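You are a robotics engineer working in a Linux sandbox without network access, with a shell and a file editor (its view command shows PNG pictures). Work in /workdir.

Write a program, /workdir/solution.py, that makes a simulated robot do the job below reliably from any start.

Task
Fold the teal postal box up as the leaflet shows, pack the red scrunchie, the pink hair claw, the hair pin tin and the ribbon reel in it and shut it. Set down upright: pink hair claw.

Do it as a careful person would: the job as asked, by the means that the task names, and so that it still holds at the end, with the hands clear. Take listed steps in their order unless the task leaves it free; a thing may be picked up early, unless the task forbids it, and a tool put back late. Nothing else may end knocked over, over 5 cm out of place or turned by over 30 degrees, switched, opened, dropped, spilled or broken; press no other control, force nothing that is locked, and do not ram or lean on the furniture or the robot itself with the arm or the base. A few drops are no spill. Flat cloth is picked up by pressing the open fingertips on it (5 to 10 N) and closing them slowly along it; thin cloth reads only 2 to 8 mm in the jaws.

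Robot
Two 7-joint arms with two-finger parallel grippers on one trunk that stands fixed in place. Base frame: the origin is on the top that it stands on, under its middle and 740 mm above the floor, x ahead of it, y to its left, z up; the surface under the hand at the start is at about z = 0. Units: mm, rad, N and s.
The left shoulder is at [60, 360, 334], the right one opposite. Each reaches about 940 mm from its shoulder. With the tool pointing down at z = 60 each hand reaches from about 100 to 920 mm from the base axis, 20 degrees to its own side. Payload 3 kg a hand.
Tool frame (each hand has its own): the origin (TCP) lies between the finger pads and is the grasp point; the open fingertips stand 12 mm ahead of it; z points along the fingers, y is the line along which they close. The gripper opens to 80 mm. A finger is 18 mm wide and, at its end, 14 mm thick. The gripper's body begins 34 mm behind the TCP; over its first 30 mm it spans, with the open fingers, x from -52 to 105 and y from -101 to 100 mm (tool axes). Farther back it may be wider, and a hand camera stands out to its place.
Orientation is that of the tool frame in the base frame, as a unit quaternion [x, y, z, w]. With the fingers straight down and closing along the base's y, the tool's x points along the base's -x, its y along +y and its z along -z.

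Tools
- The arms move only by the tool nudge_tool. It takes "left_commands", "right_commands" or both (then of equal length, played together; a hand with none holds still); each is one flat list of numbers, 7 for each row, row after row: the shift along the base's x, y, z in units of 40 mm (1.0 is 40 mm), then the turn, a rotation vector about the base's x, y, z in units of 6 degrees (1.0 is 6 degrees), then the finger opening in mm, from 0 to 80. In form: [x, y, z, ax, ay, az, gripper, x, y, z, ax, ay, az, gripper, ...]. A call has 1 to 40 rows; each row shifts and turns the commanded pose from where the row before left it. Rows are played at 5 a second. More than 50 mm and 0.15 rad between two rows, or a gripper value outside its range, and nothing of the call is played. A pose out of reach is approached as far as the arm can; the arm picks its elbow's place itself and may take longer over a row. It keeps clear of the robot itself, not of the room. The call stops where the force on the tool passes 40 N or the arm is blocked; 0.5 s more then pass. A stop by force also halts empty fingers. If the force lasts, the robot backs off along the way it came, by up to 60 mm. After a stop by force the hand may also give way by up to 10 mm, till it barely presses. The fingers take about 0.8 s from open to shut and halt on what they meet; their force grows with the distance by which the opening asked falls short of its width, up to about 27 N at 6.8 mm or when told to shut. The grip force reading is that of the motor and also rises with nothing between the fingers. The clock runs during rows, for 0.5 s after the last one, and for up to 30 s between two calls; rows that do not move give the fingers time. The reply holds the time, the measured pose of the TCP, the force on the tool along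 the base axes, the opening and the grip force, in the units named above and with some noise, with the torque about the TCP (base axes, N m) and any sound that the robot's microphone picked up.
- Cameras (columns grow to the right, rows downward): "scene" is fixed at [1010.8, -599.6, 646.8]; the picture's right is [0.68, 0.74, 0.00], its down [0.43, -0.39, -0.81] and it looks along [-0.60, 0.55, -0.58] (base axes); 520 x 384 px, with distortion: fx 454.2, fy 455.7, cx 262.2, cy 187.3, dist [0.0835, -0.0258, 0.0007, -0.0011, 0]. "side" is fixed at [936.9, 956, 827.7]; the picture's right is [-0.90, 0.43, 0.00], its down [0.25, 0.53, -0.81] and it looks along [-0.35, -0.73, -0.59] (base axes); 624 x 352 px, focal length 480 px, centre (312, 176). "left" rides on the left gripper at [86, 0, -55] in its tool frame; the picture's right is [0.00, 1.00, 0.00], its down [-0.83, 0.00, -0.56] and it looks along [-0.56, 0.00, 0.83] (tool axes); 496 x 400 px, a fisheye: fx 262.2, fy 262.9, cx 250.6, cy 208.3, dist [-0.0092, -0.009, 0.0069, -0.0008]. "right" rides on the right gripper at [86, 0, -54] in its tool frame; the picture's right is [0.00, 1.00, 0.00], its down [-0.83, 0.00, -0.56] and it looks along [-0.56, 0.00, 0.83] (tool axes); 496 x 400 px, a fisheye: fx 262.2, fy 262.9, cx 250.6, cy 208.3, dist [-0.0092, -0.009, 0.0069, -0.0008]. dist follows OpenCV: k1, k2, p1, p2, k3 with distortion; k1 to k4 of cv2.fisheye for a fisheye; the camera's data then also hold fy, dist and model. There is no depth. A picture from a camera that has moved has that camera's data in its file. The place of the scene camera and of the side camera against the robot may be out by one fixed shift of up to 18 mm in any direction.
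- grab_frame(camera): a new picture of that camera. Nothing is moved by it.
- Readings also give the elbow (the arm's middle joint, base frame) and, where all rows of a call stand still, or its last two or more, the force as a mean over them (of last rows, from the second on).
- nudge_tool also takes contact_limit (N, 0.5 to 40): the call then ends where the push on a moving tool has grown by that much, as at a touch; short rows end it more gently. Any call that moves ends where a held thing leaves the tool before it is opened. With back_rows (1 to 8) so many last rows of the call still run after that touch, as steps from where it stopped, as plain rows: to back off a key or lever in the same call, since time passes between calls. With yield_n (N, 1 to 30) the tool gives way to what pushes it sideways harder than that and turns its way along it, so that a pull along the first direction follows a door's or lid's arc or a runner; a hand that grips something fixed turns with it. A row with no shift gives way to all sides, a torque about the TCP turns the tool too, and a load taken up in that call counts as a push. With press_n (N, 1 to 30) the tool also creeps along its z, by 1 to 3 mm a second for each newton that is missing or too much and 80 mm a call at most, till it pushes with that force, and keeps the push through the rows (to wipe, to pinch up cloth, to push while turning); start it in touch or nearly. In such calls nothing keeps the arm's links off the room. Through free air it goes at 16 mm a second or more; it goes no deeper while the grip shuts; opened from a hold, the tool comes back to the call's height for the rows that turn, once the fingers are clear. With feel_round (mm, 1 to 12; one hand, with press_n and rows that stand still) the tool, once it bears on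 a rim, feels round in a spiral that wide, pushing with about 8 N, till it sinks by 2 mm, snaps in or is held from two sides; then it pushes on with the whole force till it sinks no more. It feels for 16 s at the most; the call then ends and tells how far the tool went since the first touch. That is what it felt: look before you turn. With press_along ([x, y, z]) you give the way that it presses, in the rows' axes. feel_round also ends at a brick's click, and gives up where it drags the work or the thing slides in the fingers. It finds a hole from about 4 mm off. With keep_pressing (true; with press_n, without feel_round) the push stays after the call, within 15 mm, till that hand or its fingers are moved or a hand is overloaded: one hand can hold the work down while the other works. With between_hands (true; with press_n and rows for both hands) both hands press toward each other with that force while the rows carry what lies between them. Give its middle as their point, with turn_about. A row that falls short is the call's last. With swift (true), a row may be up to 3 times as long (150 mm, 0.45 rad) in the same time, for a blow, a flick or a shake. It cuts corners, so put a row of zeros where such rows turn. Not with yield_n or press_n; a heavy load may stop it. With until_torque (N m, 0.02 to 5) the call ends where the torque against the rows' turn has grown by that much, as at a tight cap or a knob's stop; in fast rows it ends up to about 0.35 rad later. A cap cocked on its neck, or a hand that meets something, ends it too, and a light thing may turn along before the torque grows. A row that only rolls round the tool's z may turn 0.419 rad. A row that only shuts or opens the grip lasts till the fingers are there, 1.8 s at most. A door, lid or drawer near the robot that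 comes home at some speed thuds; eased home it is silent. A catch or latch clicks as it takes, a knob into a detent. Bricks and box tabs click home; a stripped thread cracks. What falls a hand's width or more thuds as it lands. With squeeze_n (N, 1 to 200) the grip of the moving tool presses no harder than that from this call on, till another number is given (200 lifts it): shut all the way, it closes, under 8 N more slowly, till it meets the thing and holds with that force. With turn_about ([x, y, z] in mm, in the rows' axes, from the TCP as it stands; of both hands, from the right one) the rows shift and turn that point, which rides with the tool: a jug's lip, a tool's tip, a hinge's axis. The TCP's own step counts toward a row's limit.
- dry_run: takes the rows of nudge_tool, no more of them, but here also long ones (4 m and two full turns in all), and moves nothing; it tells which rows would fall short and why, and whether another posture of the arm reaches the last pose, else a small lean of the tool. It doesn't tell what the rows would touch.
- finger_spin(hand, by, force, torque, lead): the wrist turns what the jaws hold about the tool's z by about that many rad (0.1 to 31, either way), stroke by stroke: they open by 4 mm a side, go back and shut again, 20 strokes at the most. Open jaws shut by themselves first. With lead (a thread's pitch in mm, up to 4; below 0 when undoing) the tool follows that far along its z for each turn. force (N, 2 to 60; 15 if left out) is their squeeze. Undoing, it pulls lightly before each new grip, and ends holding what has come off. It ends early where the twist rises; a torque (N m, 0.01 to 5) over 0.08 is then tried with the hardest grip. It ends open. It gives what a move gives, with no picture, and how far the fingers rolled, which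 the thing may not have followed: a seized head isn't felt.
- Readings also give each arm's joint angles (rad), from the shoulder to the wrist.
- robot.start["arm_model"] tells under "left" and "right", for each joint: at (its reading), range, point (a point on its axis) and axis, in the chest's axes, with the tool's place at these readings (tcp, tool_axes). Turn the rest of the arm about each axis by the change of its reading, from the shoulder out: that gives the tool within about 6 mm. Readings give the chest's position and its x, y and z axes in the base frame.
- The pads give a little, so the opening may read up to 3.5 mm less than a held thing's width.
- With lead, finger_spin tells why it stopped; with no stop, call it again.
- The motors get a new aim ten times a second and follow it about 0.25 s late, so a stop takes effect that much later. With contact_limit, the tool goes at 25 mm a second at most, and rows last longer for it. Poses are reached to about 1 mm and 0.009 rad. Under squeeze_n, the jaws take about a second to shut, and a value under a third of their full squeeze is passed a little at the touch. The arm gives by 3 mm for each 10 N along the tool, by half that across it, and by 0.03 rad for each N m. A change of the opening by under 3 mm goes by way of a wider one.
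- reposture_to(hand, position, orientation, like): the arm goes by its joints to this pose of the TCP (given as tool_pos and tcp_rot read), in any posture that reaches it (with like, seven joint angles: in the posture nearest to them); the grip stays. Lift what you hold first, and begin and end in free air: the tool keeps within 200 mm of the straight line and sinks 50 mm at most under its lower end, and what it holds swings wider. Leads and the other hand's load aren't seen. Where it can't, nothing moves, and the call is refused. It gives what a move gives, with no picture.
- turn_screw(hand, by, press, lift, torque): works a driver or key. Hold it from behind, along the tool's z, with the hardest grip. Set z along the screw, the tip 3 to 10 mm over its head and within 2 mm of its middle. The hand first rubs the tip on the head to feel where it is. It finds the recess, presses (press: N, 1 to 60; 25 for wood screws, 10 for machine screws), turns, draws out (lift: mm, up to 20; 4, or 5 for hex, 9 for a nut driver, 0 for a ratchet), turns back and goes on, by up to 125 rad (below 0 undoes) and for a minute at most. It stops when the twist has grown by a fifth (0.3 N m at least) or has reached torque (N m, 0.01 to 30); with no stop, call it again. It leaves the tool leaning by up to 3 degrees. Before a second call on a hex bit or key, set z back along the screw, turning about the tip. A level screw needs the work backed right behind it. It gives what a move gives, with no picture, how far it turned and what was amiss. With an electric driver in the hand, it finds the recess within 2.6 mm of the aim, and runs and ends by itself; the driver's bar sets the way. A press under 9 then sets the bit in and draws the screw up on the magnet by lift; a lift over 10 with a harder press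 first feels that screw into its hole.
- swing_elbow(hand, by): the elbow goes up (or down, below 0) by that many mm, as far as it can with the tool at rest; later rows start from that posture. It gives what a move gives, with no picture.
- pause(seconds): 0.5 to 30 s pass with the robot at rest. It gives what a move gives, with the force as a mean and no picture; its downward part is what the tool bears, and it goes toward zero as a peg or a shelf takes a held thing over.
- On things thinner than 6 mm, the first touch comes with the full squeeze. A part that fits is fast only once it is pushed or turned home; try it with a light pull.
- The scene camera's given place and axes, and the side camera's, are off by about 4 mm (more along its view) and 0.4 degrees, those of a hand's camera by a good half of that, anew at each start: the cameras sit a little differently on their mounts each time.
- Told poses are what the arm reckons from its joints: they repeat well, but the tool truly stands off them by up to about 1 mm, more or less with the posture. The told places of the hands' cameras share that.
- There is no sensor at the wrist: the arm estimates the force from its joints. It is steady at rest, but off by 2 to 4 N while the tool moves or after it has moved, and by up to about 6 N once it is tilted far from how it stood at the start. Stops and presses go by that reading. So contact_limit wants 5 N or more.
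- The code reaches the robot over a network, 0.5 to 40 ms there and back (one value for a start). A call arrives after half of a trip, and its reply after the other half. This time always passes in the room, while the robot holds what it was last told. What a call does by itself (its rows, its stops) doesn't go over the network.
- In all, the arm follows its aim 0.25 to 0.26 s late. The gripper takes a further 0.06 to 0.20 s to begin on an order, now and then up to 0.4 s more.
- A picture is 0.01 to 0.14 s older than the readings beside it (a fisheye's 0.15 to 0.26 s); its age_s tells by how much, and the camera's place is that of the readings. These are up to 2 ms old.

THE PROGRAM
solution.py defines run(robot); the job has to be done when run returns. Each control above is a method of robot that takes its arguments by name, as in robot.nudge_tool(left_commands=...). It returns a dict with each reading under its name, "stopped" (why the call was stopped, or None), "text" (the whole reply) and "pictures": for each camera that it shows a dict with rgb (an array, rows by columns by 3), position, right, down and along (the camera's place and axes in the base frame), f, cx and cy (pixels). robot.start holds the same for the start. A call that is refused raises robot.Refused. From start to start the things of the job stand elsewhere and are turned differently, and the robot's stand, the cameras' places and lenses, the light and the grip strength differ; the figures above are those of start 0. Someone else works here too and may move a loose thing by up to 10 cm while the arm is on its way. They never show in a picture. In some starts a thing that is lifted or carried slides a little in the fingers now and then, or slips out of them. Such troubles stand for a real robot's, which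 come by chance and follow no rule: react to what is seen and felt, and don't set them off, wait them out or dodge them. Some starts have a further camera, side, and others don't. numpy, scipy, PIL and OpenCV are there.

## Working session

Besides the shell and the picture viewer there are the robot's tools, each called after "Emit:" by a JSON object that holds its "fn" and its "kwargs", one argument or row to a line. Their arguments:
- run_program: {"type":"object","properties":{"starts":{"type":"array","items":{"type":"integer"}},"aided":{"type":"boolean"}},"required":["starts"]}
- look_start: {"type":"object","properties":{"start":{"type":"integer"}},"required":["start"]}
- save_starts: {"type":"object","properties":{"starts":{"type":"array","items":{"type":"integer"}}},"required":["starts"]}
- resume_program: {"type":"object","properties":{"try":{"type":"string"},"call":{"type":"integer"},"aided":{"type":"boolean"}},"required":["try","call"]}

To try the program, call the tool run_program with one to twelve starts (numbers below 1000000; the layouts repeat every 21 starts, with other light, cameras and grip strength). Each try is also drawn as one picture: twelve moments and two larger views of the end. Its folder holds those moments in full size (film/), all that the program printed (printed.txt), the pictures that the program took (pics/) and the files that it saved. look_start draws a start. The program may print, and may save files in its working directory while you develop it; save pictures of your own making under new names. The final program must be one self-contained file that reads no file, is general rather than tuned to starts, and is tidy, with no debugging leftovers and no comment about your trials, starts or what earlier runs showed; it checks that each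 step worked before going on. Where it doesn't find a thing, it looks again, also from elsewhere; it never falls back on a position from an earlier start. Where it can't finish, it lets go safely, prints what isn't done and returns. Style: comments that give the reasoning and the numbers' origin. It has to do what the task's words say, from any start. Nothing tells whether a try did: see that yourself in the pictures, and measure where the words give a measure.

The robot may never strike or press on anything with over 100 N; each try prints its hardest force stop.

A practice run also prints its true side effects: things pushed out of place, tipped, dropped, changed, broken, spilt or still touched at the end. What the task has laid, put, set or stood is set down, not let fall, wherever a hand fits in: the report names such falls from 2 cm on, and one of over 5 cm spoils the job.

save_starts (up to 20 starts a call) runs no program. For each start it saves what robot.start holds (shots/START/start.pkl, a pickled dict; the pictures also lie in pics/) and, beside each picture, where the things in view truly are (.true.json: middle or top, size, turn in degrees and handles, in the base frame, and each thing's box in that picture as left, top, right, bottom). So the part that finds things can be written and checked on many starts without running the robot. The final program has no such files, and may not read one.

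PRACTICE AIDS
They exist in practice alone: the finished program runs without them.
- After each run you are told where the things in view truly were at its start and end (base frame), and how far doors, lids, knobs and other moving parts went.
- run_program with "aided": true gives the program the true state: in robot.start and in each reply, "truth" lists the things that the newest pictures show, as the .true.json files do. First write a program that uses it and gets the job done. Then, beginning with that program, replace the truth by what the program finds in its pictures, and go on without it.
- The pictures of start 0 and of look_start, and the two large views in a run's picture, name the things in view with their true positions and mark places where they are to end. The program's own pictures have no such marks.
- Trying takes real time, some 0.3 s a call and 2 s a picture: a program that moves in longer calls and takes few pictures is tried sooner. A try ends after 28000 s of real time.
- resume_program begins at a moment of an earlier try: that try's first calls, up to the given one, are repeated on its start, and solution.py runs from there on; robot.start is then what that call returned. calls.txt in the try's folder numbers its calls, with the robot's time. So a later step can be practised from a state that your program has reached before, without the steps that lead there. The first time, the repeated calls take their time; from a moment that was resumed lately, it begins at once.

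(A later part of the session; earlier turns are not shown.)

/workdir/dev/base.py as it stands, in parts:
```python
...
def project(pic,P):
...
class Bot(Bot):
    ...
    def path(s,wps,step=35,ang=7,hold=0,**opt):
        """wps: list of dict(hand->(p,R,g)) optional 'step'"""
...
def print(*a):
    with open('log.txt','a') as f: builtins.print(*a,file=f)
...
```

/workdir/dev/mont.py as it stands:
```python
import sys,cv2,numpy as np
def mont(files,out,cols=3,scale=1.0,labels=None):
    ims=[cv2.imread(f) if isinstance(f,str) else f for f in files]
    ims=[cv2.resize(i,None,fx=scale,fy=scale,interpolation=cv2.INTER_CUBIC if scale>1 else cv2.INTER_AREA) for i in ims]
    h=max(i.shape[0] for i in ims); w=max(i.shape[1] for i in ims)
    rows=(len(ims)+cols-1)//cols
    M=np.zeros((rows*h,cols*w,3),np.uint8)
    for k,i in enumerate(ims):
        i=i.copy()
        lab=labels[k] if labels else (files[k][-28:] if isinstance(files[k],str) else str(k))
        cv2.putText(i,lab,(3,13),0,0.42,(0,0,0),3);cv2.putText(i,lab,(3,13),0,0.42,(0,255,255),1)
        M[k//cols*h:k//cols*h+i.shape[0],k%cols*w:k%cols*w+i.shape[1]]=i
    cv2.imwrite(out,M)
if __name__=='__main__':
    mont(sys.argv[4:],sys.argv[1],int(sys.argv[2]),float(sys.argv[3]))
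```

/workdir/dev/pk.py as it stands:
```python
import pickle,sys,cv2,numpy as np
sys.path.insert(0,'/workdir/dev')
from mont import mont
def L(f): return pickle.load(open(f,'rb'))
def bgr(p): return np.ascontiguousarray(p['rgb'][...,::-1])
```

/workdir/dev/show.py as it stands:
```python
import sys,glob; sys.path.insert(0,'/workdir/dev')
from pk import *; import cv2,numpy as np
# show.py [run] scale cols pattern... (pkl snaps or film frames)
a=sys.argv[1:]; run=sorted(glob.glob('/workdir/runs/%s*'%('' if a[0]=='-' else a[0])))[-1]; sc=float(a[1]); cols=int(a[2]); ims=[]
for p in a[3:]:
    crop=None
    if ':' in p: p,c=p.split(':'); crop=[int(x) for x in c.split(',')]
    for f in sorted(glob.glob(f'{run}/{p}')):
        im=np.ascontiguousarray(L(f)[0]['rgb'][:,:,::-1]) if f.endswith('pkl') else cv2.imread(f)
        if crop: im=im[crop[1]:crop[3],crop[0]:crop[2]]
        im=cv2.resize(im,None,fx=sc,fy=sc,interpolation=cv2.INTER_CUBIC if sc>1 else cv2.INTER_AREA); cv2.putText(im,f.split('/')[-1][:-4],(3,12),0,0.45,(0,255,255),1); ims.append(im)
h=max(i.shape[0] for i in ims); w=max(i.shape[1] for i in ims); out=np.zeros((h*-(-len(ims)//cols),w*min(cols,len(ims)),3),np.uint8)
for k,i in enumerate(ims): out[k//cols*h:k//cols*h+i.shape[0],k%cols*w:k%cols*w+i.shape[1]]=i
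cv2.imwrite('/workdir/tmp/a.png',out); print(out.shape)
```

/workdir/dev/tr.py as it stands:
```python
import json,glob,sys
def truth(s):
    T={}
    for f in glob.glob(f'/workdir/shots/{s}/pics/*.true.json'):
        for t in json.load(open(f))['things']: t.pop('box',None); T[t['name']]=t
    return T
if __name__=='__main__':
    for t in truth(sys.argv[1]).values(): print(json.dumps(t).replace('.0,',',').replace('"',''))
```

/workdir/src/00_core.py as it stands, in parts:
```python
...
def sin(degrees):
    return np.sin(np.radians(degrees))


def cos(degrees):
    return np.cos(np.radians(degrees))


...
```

```bash
cd /workdir && cat dev/preview.py dev/kin.py dev/log
```

```text
import sys,copy; sys.path.insert(0,'/workdir/dev')
from pk import *; from tr import truth; from kin import *
class Fake:
    class Refused(Exception): pass
    def __init__(s,start,box=None,leaf='keep',verbose=True):
        s.start=L(f'/workdir/shots/{start}/start.pkl'); T={}
        for k in range(start%21,40,21): T.update(truth(k))
        s.T=[t for n,t in T.items() if 'pivot' not in t]; s.box=T['teal postal box']
        if box: s.box['centre']=[box[0],box[1],2]; s.box['yaw']=box[2]
        lf=T.get('box leaflet',dict(centre=[190,50],yaw=92)); s.leaf=(lf['centre'],lf['yaw']) if leaf=='keep' else leaf
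        s.start['truth']=s.T; s.k={h:Kin(s.start,h) for h in('left','right')}
        s.q={h:s.k[h].q0.copy() for h in s.k}; s.c={h:s.k[h].fk(s.q[h])[:2] for h in s.k}; s.g={h:80 for h in s.k}
        s.B={h:Body(s.k[h],s.q[h],80) for h in s.k}; s.m={}; s.t=0; s.out=[]; s.verbose=verbose; s.f={h:[0,0,0] for h in s.k}
    def low(s,k,v): s.m[k]=min(s.m.get(k,1e9),v)
    def read(s):
        d=dict(stopped=None,text='',t=s.t,truth=s.T,pictures=s.start['pictures'])
        for h in s.k: d.update({h+'_tool_pos':s.c[h][0],h+'_tcp_rot':Rotation.from_matrix(s.c[h][1]).as_quat(),h+'_force':s.f[h],h+'_grip_width':s.g[h],h+'_joint angles':s.q[h],h+'_grasp_force':10,h+'_wrist_torque':[0,0,0]})
        return d
    def nudge_tool(s,**kw):
        C={h:np.reshape(kw[h+'_commands'],(-1,7)) for h in s.k if h+'_commands' in kw}
        for i in range(len(next(iter(C.values())))):
            s.t+=0.2
            for h,c in C.items():
                r=c[i]; assert np.linalg.norm(r[:3])<=1.25 and np.linalg.norm(r[3:6])*6<8.59 and 0<=r[6]<=80
                s.f[h]=-kw.get('press_n',0)*np.array(kw.get('press_along',[0,0,0]))
                if not np.abs(r[:6]).max()>1e-6 and r[6]==s.g[h]: continue
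                s.c[h]=(s.c[h][0]+r[:3]*40,Rotation.from_rotvec(np.radians(r[3:6]*6)).as_matrix()@s.c[h][1]); s.g[h]=r[6]
                s.q[h],e=s.k[h].ik(s.q[h],*s.c[h]); b=s.B[h]=Body(s.k[h],s.q[h],r[6])
                s.low(h[0]+'reach',20-e*5); mg=np.degrees(np.minimum(s.q[h]-s.k[h].rng[:,0],s.k[h].rng[:,1]-s.q[h])); s.low(h[0]+'j%d'%(mg.argmin()+1),mg.min()*2)
                s.low(h[0]+'stretch',(s.q[h][3]-0.47)*40)
                if s.leaf: s.low(h[0]+'leaf',leaflet_sd(b.M,*s.leaf))
                s.low(h[0]+'table',min(b.H[:,2].min(),(b.S[:b.nfore,2]-b.S[:b.nfore,3]).min())*3)
                s.low(h[0]+'pole',(np.hypot(b.M[:,0]+10,b.M[:,1])-b.M[:,3]-45).min()); s.low(h[0]+'self',b.selfd())
            s.low('arms',min(s.B['left'].sd(s.B['right'].X),s.B['right'].sd(s.B['left'].X)))
        s.t+=0.5
        return s.read()
    def grab_frame(s,camera): return s.read()
    def pause(s,seconds): return s.read()
    def mark(s,tag):
        if tag=='dragged':
            y=np.radians(s.box['yaw']); s.box['centre']=[s.box['centre'][0]+80*np.sin(y),s.box['centre'][1]-80*np.cos(y),2]; s.out=[]
        bad={k:int(v) for k,v in s.m.items() if v<(30 if k=="arms" else 15)}
        if bad: s.out.append('%s@%d %s'%(tag,s.t,' '.join('%s=%d'%x for x in bad.items())))
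        s.m={}
if __name__=='__main__':
    ns={}; exec(open('/workdir/solution.py').read(),ns); ns['log']=lambda *a:None
    for a in sys.argv[1:]:
        v=[int(x) for x in a.split(',')]
        f=Fake(v[0],v[1:4],'keep' if len(v)<5 else None if len(v)==5 else (v[4:6],v[6])); ns['run'](f); f.mark('end'); print(a,'t=%d'%f.t,'; '.join(f.out))
import numpy as np
from scipy.spatial.transform import Rotation
def _rod(a,t):
    K=np.array([[0,-a[2],a[1]],[a[2],0,-a[0]],[-a[1],a[0],0]]); return np.eye(3)+np.sin(t)*K+(1-np.cos(t))*K@K
class Kin:
    def __init__(s,start,h):
        m=start['arm_model'][h]; c=np.array(start['chest position'])
        s.q0=np.array(m['at']); s.rng=np.array(m['range']); s.P=np.array(m['point'])+c; s.A=np.array(m['axis']); s.A/=np.linalg.norm(s.A,axis=1)[:,None]
        s.t=np.array(m['tcp'])+c; s.R=Rotation.from_matrix(np.array(m['tool_axes']).T).as_matrix(); s.h=h
    def fk(s,q):
        R=np.eye(3); t=np.zeros(3); P=[];A=[]
        for i in range(7):
            P.append(R@s.P[i]+t); A.append(R@s.A[i]); r=_rod(s.A[i],q[i]-s.q0[i]); t=t+R@(s.P[i]-r@s.P[i]); R=R@r
        return R@s.t+t,R@s.R,np.array(P),np.array(A)
    def ik(s,q,p,R):
        q=q.copy()
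        for it in range(25):
            t,Rt,P,A=s.fk(q); e=np.r_[(p-t)/1000,0.3*Rotation.from_matrix(R@Rt.T).as_rotvec()]
            if np.abs(e).max()<2e-4 and it: break
            J=np.vstack([np.cross(A,(t-P)/1000).T,0.3*A.T]); Ji=J.T@np.linalg.inv(J@J.T+1e-4*np.eye(6))
            z=0.02*(s.q0-q)*(it==0)+0.3*(np.clip(q,s.rng[:,0]+0.15,s.rng[:,1]-0.15)-q)
            dq=Ji@e+(np.eye(7)-Ji@J)@z; q=np.clip(q+dq/max(1,np.abs(dq).max()/0.2),s.rng[:,0],s.rng[:,1])
        return q,np.abs(e).max()*1000
def boxpts(c,h,R=np.eye(3),d=12):
    g=[np.linspace(-x,x,max(2,int(2*x/d)+1)) for x in h]; G=np.stack(np.meshgrid(*g),-1).reshape(-1,3)
    G=G[(np.abs(np.abs(G)-h)<1e-6).sum(1)>=2]; return c+G@R.T
CAMR=_rod([0,1,0],np.radians(-34))
HB=[((0,0,-47),(20,101,13),np.eye(3)),((0,0,-83),(24,101,23),np.eye(3)),((0,0,-85),(31,35,23),np.eye(3)),((-41,0,-65),(11,16,21),np.eye(3)),((93,0,-65),(12,12,12),CAMR),((55,0,-80),(32,5,12),np.eye(3)),((0,-70,-115),(8,31,10),np.eye(3))]
HP=np.vstack([boxpts(np.array(c),np.array(h,float),R) for c,h,R in HB])
def fingers(g): return [((0,s*(g/2+7),3),(9,7,9),np.eye(3)) for s in(-1,1)]+[((0,s*(g/2+16),-26),(10.5,10,8),np.eye(3)) for s in(-1,1)]
def sdbox(X,c,h,R):
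    d=np.abs((X-c)@R)-h; return np.linalg.norm(np.maximum(d,0),axis=-1)+np.minimum(d.max(-1),0)
class Body:
    def __init__(s,kin,q,g):
        t,R,P,A=kin.fk(q); s.t,s.R,s.g=t,R,g
        seg=lambda a,b,r,n:[(*(a+(b-a)*k),r) for k in np.linspace(0,1,n)]
        T=lambda *x:t+R@np.array(x,float)
        S=seg(T(0,0,-145),T(0,0,-245),47,5)+[(*T(-45,45,-128),24),(*T(-58,58,-124),18)]
        fa=P[4]-A[4]*(A[4]@(P[4]-P[3]))
        s6=A[5]*(1 if kin.h=='left' else -1)
        S+=seg(T(0,0,-207),P[5],54,3)+[(*(P[5]-s6*70),58)]+seg(P[5]-s6*70,(P[5]+fa)/2,50,4)+seg((P[5]+fa)/2,fa,62,4)+[(*(P[3]+k*A[3]*50),62) for k in(-1,1)]
        s.nfore=len(S)
        S+=seg(P[2],P[1],68,5)+seg(P[0],P[0]-[0,0,240],75,4)
        s.S=np.array(S); s.H=t+HP@R.T
        s.F=t+np.vstack([boxpts(np.array(c),np.array(h,float),r,9) for c,h,r in fingers(g)])@R.T
        s.X=np.vstack([s.S,np.c_[np.vstack([s.H,s.F]),np.zeros(len(s.H)+len(s.F))]])
        s.M=np.vstack([s.X[:s.nfore],s.X[len(S):]])
    def sd(s,X):
        L=(X[:,:3]-s.t)@s.R
        d=np.min([sdbox(L,np.array(c),np.array(h),r) for c,h,r in HB+fingers(s.g)],0)
        return (np.minimum(d,(np.linalg.norm(X[:,None,:3]-s.S[:,:3],axis=2)-s.S[:,3]).min(1))-X[:,3]).min()
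    def selfd(s):
        X=np.vstack([s.S[:11],s.X[len(s.S):]]); S=s.S[-6:]
        return (np.linalg.norm(X[:,None,:3]-S[:,:3],axis=2)-S[:,3]-X[:,3:]).min()
def leaflet_sd(X,c,yaw):
    R=_rod([0,0,1],np.radians(yaw)); L=(X[:,:3]-[c[0],c[1],0])@R
    n=np.array([0,-0.866,0.5])
    d=np.stack([np.abs(L[:,0])-210,L[:,2]-265,(L-[0,-96.5,0])@n,L[:,1]-96.5],1)
    return (np.hypot(np.maximum(d[:,0],0),np.maximum(d[:,1:].max(1),0))+np.minimum(d.max(1),0)-X[:,3]).min()
cat $(ls -d /workdir/runs/* | tail -1)/log.txt
```

```bash
cd /workdir && tail -25 solution.py && python3 dev/show.py 065_start0 1.3 2 's0*.pkl'
```

```text
            if abs(v-s.last.get(k,0))>0.9: s.last[k]=v
    if fr is not None:
        for k,h in(('F',fr.front),('K',fr.back)):
            txt+=' |%s %.0f %.0f %.1f f %.0f %.0f %.0f g%.0f'%(k,*fr.local(job.arms.measured(h).tip_corners().mean(0)),*job.arms.force(h)@fr.axes,job.arms.width(h))
    log('#%d t%.0f'%(s.n,d['t']),tag,txt)
def snap(job,*cams):
    for c in cams:
        d=job.robot.grab_frame(camera=c)
        if not job.robot.fake: pickle.dump((d['pictures'][c],dict(job.robot.T)),open('s%03d_%s.pkl'%(job.robot.n,c),'wb'))
def tab(job,tag=''):
    if job.robot.fake: return
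    T=job.robot.T; f,w,i=[T[n]['now'] for n in('front wall','wall top','inner wall')]; d=lambda a:np.array([-cos(a),sin(a)])
    p=np.array([-96.5,1.5])+49*d(f)+6.8*d(f+w)+50.2*d(f+w+i); h=job.box.front; fr=true_frame(T)
    log('#%d'%job.robot.n,tag,'FW%.1f WT%.1f IW%.1f tab %.1f %.1f'%(f,w,i,*p),'|F %.1f %.1f %.1f f %.0f %.0f %.0f g%.1f %.0fN'%(*fr.local(job.arms.measured(h).tip_corners().mean(0)),*job.arms.force(h)@fr.axes,job.arms.width(h),job.arms.reading[h+'_grasp_force']))

def _loc(self): self.box=true_frame(self.robot.T)
Job.locate=_loc
def run(robot):
    job=Job(Spy(robot)); job.locate(); a=job.arms; box=job.box; F,K=box.front,box.back
    def eye(p,spin):
        q=Pose((0,0,0),spin,34*np.array([cos(spin),sin(spin)]),80)
        return q.but(np.array(p)-q.axes@[86,0,-55])
    a.play({h:[a.aim[h].but(z=400)] for h in HANDS})
    a.play({'left':[eye((330,200,540),0)],'right':[eye((330,-200,540),0)]},settle=1); note(job,'A'); snap(job,*HANDS)
    a.play({'left':[eye((520,260,520),-90)],'right':[eye((520,-260,520),90)]},settle=1); note(job,'B'); snap(job,*HANDS)
(1040, 1290, 3)
```

View /workdir/tmp/a.png

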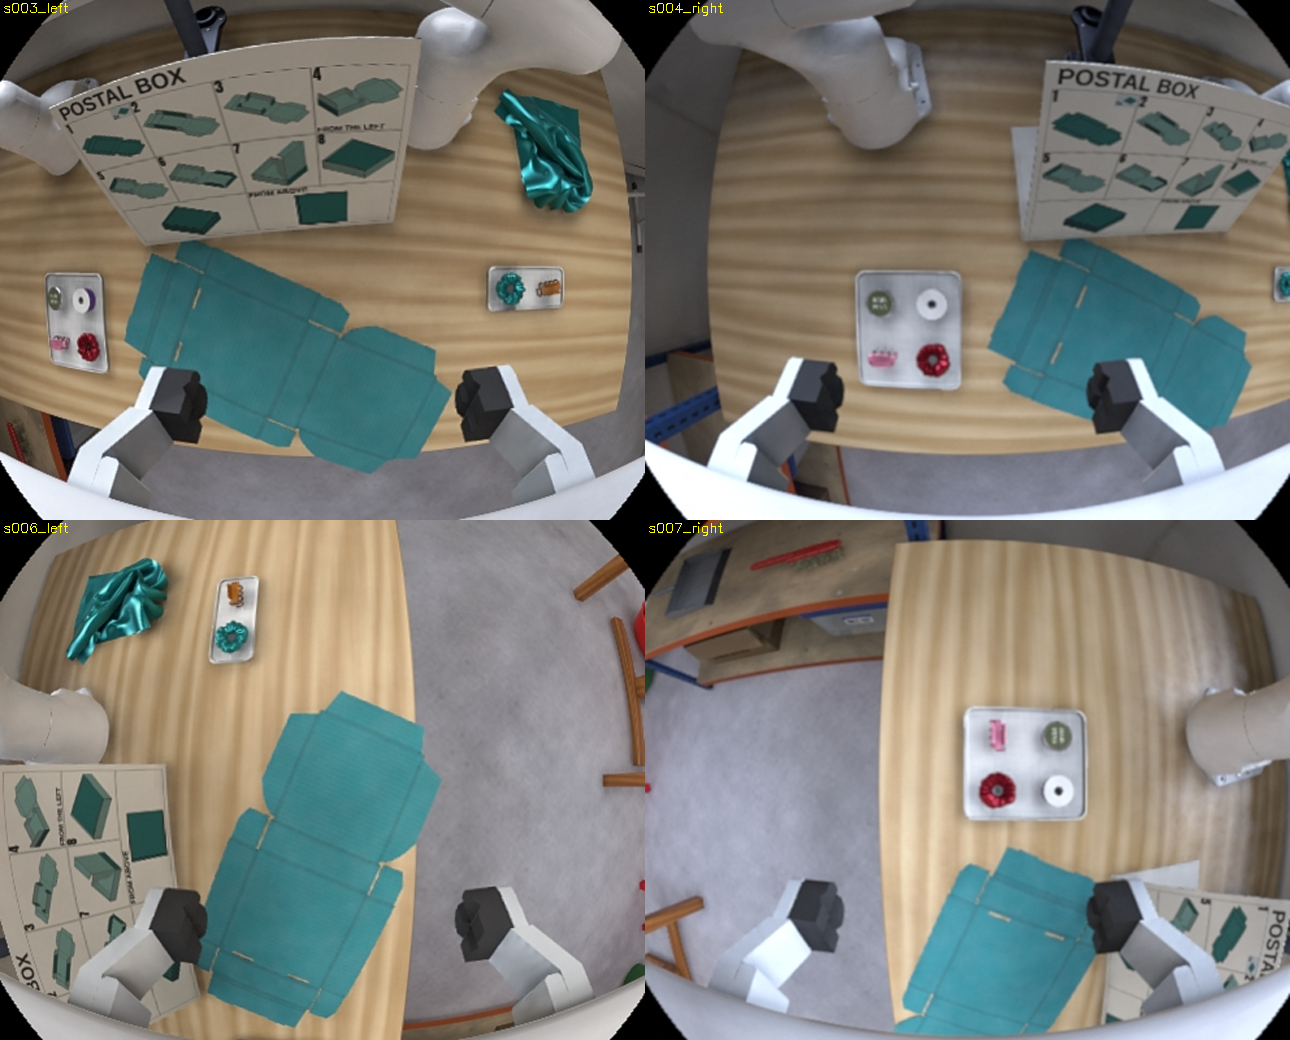

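```bash
cd /workdir && python3 dev/show.py 065_start2 1.1 2 's0*.pkl' && python3 - <<'E'
import sys; sys.path.insert(0,'dev')
from tr import truth
for s in range(21):
    T={}
    for k in range(s,40,21): T.update(truth(k))
    f=lambda n:'%4d %4d %4d'%(*T[n]['centre'][:2],T[n].get('yaw',0)) if n in T else '      -       '
    if s==0: print([n for n in T if 'postal box ' not in n])
    print(s,'box',f('teal postal box'),'| leaf',f('box leaflet'),'|',' | '.join(n[:5]+' '+f(n) for n in sorted(T) if any(w in n for w in('tray','dish','scarf','cloth'))))
E
```

```text
(880, 1092, 3)
['teal postal box', 'red scrunchie', 'pink hair claw', 'hair pin tin', 'ribbon reel', 'order tray']
0 box  460   44  -23 | leaf       -        | order  431 -299   90
1 box  465   89  -25 | leaf       -        | order  449 -260   89
2 box   70 -178  177 | leaf  470  -99  -98 | 
3 box  458   33   -3 | leaf  195   17   92 | order  429 -267   95
4 box  526   61    5 | leaf       -        | order  448 -262   87
5 box  462   61   10 | leaf       -        | order  440 -266   90
6 box   65 -174 -175 | leaf  408 -185  -81 | 
7 box  178 -178  171 | leaf  484  -72  -85 | 
8 box  536   65  -48 | leaf  331  374   49 | 
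9 box  480   69   -8 | leaf       -        | order  452 -295   89
10 box  173 -111 -165 | leaf  445 -103  -79 | 
11 box  503   98   25 | leaf       -        | order  433 -285   82
12 box  430   73   -6 | leaf       -        | order  420 -282   98
13 box  537   45   -7 | leaf       -        | order  438 -280   81
14 box  496   85    2 | leaf       -        | order  443 -262   92
15 box  507   38  -28 | leaf       -        | order  415 -271   85
16 box   52 -193  178 | leaf  390  -84 -106 | 
17 box  461   63  -10 | leaf       -        | order  428 -279   93
18 box  173 -123  172 | leaf  519  -65  -72 | 
19 box  490 -102   48 | leaf       -        | order  649 -401  118
20 box  117 -178  164 | leaf  502  -61  -97 | 
```

View /workdir/tmp/a.png

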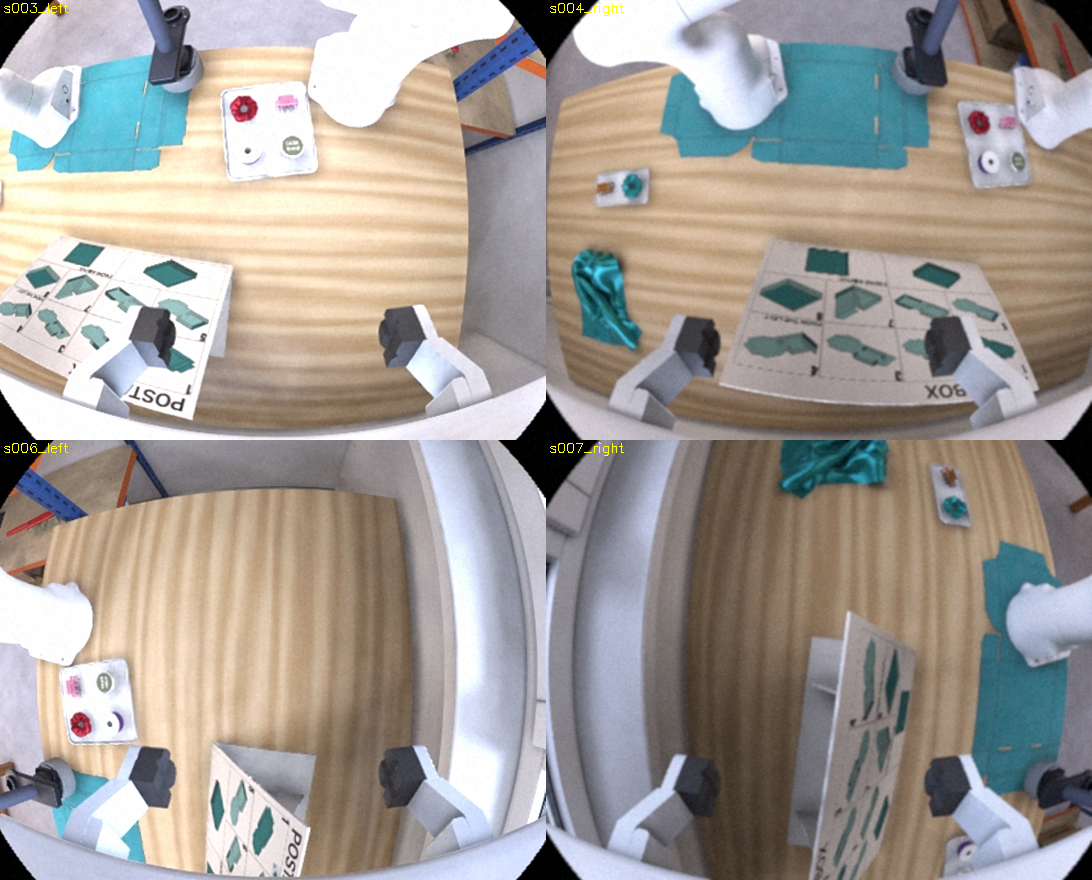

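```bash
cd /workdir && python3 - <<'E'
import sys; sys.path.insert(0,'dev')
from pk import *
from scipy.spatial.transform import Rotation
np.set_printoptions(precision=2,suppress=True,linewidth=200)
R=[]
for s in range(40):
    d=L(f'shots/{s}/start.pkl')
    for h in('left','right'):
        p=d['pictures'][h]; A=Rotation.from_quat(d[h+'_tcp_rot']).as_matrix()
        R.append([*p['rgb'].shape[:2],p['f'],p.get('fy',0),p['cx'],p['cy'],p.get('model')=='fisheye',*((np.array(p['position'])-d[h+'_tool_pos'])@A),*(np.array(p['along'])@A),*(np.array(p['right'])@A)])
R=np.array(R); print(R.min(0)); print(R.max(0)); print({k:v for k,v in p.items() if k!='rgb'}); print(d['arm_model']['left']['point'][:2], d['chest position'])
print(np.array([L(f'shots/{s}/start.pkl')['chest position'] for s in range(21)]).ptp(0) if 0 else np.ptp([L(f'shots/{s}/start.pkl')['chest position'] for s in range(21)],axis=0))
h=L('runs/065_start0/hist.pkl'); print([(n,list(d)[:4]) for n,d in h])
E
cat runs/046*/log.txt | head -30; tail -22 runs/046*/solution.py
```

```text
[400.   496.   262.2  262.9  250.6  208.3    1.    84.89  -0.9  -54.8   -0.56  -0.     0.83  -0.     1.    -0.  ]
[400.   496.   262.2  262.9  250.6  208.3    1.    86.7    1.27 -52.8   -0.56   0.     0.83   0.     1.     0.  ]
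{'position': array([399.7,  13.7, 365.8]), 'right': array([ 0.,  1., -0.]), 'down': array([0.83, 0.  , 0.56]), 'along': array([ 0.56, -0.  , -0.83]), 'f': 262.2, 'cx': 250.6, 'cy': 208.3, 'fy': 262.9, 'dist': array([-0.01, -0.01,  0.01, -0.  ]), 'model': 'fisheye', 'age_s': 0.236}
[[60.0, 360.0, 0.0], [60.0, 360.0, 0.0]] [-0.2, 0.1, 334.0]
[0.4 0.5 0.4]
[(0, ['stopped', 'text', 't', 'left_tool_pos']), (1, ['stopped', 'text', 't', 'left_tool_pos']), (2, ['stopped', 'text', 't', 'left_tool_pos']), (5, ['stopped', 'text', 't', 'left_tool_pos'])]
[445.  469.8 342.7] [552.4  88.6 336.3]
[0.7 1.4 0.3]
[1.  0.9 0.7] 2.9
[ 0.4  1.7 -2.5] [ 517.8 -106.2  255.4] [-0.24, 0.02, 0.0] {'name': 'box leaflet', 'centre': [472.0, -99.0, 135.0], 'size': [420.0, 193.0, 265.0], 'yaw': -98.0, 'tilt': 1, 'foot_top_z': [1.0, 269.0]}
[-0.8  2.5 -2.5] [ 517.9 -106.2  260. ] [-0.13, -0.11, -0.05] {'name': 'box leaflet', 'centre': [471.0, -99.0, 140.0], 'size': [420.0, 193.0, 265.0], 'yaw': -98.0, 'tilt': 0, 'foot_top_z': [7.0, 274.0]}
[-0.1  1.8 -1.5] [ 517.7 -106.1  263.8] [-0.04, -0.01, -0.1] {'name': 'box leaflet', 'centre': [471.0, -99.0, 144.0], 'size': [420.0, 193.0, 265.0], 'yaw': -98.0, 'tilt': 0, 'foot_top_z': [10.0, 277.0]}
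{'name': 'box leaflet', 'centre': [471.0, -99.0, 144.0], 'size': [420.0, 193.0, 265.0], 'yaw': -98.0, 'tilt': 0, 'foot_top_z': [10.0, 277.0]}
        if not job.robot.fake: pickle.dump((d['pictures'][c],dict(job.robot.T)),open('s%03d_%s.pkl'%(job.robot.n,c),'wb'))
def tab(job,tag=''):
    if job.robot.fake: return
    T=job.robot.T; f,w,i=[T[n]['now'] for n in('front wall','wall top','inner wall')]; d=lambda a:np.array([-cos(a),sin(a)])
    p=np.array([-96.5,1.5])+49*d(f)+6.8*d(f+w)+50.2*d(f+w+i); h=job.box.front; fr=true_frame(T)
    log('#%d'%job.robot.n,tag,'FW%.1f WT%.1f IW%.1f tab %.1f %.1f'%(f,w,i,*p),'|F %.1f %.1f %.1f f %.0f %.0f %.0f g%.1f %.0fN'%(*fr.local(job.arms.measured(h).tip_corners().mean(0)),*job.arms.force(h)@fr.axes,job.arms.width(h),job.arms.reading[h+'_grasp_force']))

def _loc(self): self.box=true_frame(self.robot.T)
Job.locate=_loc
def run(robot):
    job=Job(Spy(robot)); job.locate(); a=job.arms; box=job.box; F,K=box.front,box.back
    job.robot.strict=False
    c=np.array([470,-99,0.]); yaw=-98; y=np.array([-sin(yaw),cos(yaw),0]); up=0.5*y+0.866*UP; top=c+56.5*y+265*UP
    log(a.aim['left'].tcp,a.aim['right'].tcp)
    a.play({h:[a.aim[h].but(z=380)] for h in HANDS})
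    a.move('left',Pose((400,420,380),0,opening=80))
    at=lambda d,g:Pose(top+up*d,bearing(y)+90,30*y,g)
    a.move('right',at(80,60),at(-15,60),settle=2); snap(job,'right','scene'); log(a.force('right'))
    a.move('right',at(-15,0),settle=4); log(a.force('right'),a.width('right'))
    for k in range(3):
        a.move('right',a.aim['right'].but(UP*4),step=2,contact_limit=12,settle=3); log(a.force('right'),a.measured('right').tcp,a.reading['right_wrist_torque'],job.robot.T.get('box leaflet'))
    snap(job,'right','scene'); log(job.robot.T.get('box leaflet'))
```

```bash
cd /workdir && cat > tmp/t3.py <<'E'
import sys; sys.path.insert(0,'dev')
from pk import *; from base import project
ims=[]
for f in ('runs/065_start2/s004_right.pkl','runs/065_start0/s003_left.pkl'):
    p,T=L(f); lf=T['box leaflet']; c=np.array([*lf['centre'][:2],0]); y=np.radians(lf['yaw']); X=np.array([np.cos(y),np.sin(y),0]); Y=np.array([-X[1],X[0],0]); print(lf)
    a,b=np.meshgrid(np.arange(-230,230,.75),np.arange(326,-20,-.75))
    P=c+a[...,None]*X+(-96.5+0.5*b)[...,None]*Y+(0.866*b)[...,None]*[0,0,1]
    U=project(p,P).astype(np.float32); im=cv2.remap(bgr(p),U[...,0],U[...,1],cv2.INTER_CUBIC)
    t=(im[...,1].astype(float)-im[...,2])/(im.max(2)+20.)>0.04
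    n,l,st,ce=cv2.connectedComponentsWithStats(cv2.morphologyEx(t.astype(np.uint8),cv2.MORPH_OPEN,np.ones((5,5))))
    for k in range(1,n):
        if st[k,4]>300:
            q=np.c_[a[l==k],b[l==k]]; w,v=np.linalg.eigh(np.cov(q.T)); print(q.mean(0).round(),(2*w**.5).round(),round(np.degrees(np.arctan(v[1,1]/v[0,1]))),np.median(im[l==k],0)[::-1])
    print('paper',np.median(im[40:400,40:560].reshape(-1,3),0)[::-1]); ims.append(im)
cv2.imwrite('tmp/a.png',np.hstack(ims))
E
python3 tmp/t3.py
```

```text
{'name': 'box leaflet', 'centre': [470.0, -99.0, 133.0], 'size': [420.0, 193.0, 265.0], 'yaw': -98.0, 'tilt': 0, 'foot_top_z': [0.0, 265.0]}
[151. 240.] [16. 46.] 16 [ 89. 109. 107.]
[ 52. 233.] [14. 46.] -22 [ 89. 110. 109.]
[-168.  224.] [16. 33.] -26 [55. 90. 91.]
[-29. 222.] [14. 19.] -25 [102. 126. 124.]
[ 57. 141.] [26. 41.] 42 [ 89. 107. 105.]
[152. 146.] [28. 42.] 0 [44. 78. 78.]
[-52. 141.] [16. 47.] -20 [101. 122. 121.]
[-154.  138.] [17. 47.] -23 [107. 131. 129.]
[-101.   53.] [31. 46.] -1 [45. 85. 86.]
[102.  52.] [38. 41.] 7 [42. 82. 82.]
paper [167. 159. 158.]
{'name': 'box leaflet', 'centre': [177.0, 85.0, 133.0], 'size': [420.0, 193.0, 265.0], 'yaw': 94.0, 'tilt': 0, 'foot_top_z': [0.0, 265.0]}
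[151. 239.] [17. 47.] 16 [74. 90. 81.]
[ 52. 232.] [15. 47.] -21 [74. 90. 81.]
[-51. 230.] [15. 47.] -22 [72. 89. 80.]
[-157.  220.] [17. 47.] -18 [32. 60. 55.]
[ 57. 140.] [27. 42.] 41 [67. 82. 74.]
[153. 145.] [29. 42.] 1 [30. 60. 56.]
[-53. 140.] [17. 48.] -20 [68. 82. 74.]
[-155.  138.] [17. 48.] -22 [70. 86. 78.]
[-102.   52.] [32. 48.] 0 [26. 56. 52.]
[102.  52.] [39. 42.] 6 [28. 60. 56.]
[-124.  -10.] [13. 28.] 0 [36. 67. 68.]
paper [133. 126. 116.]
```

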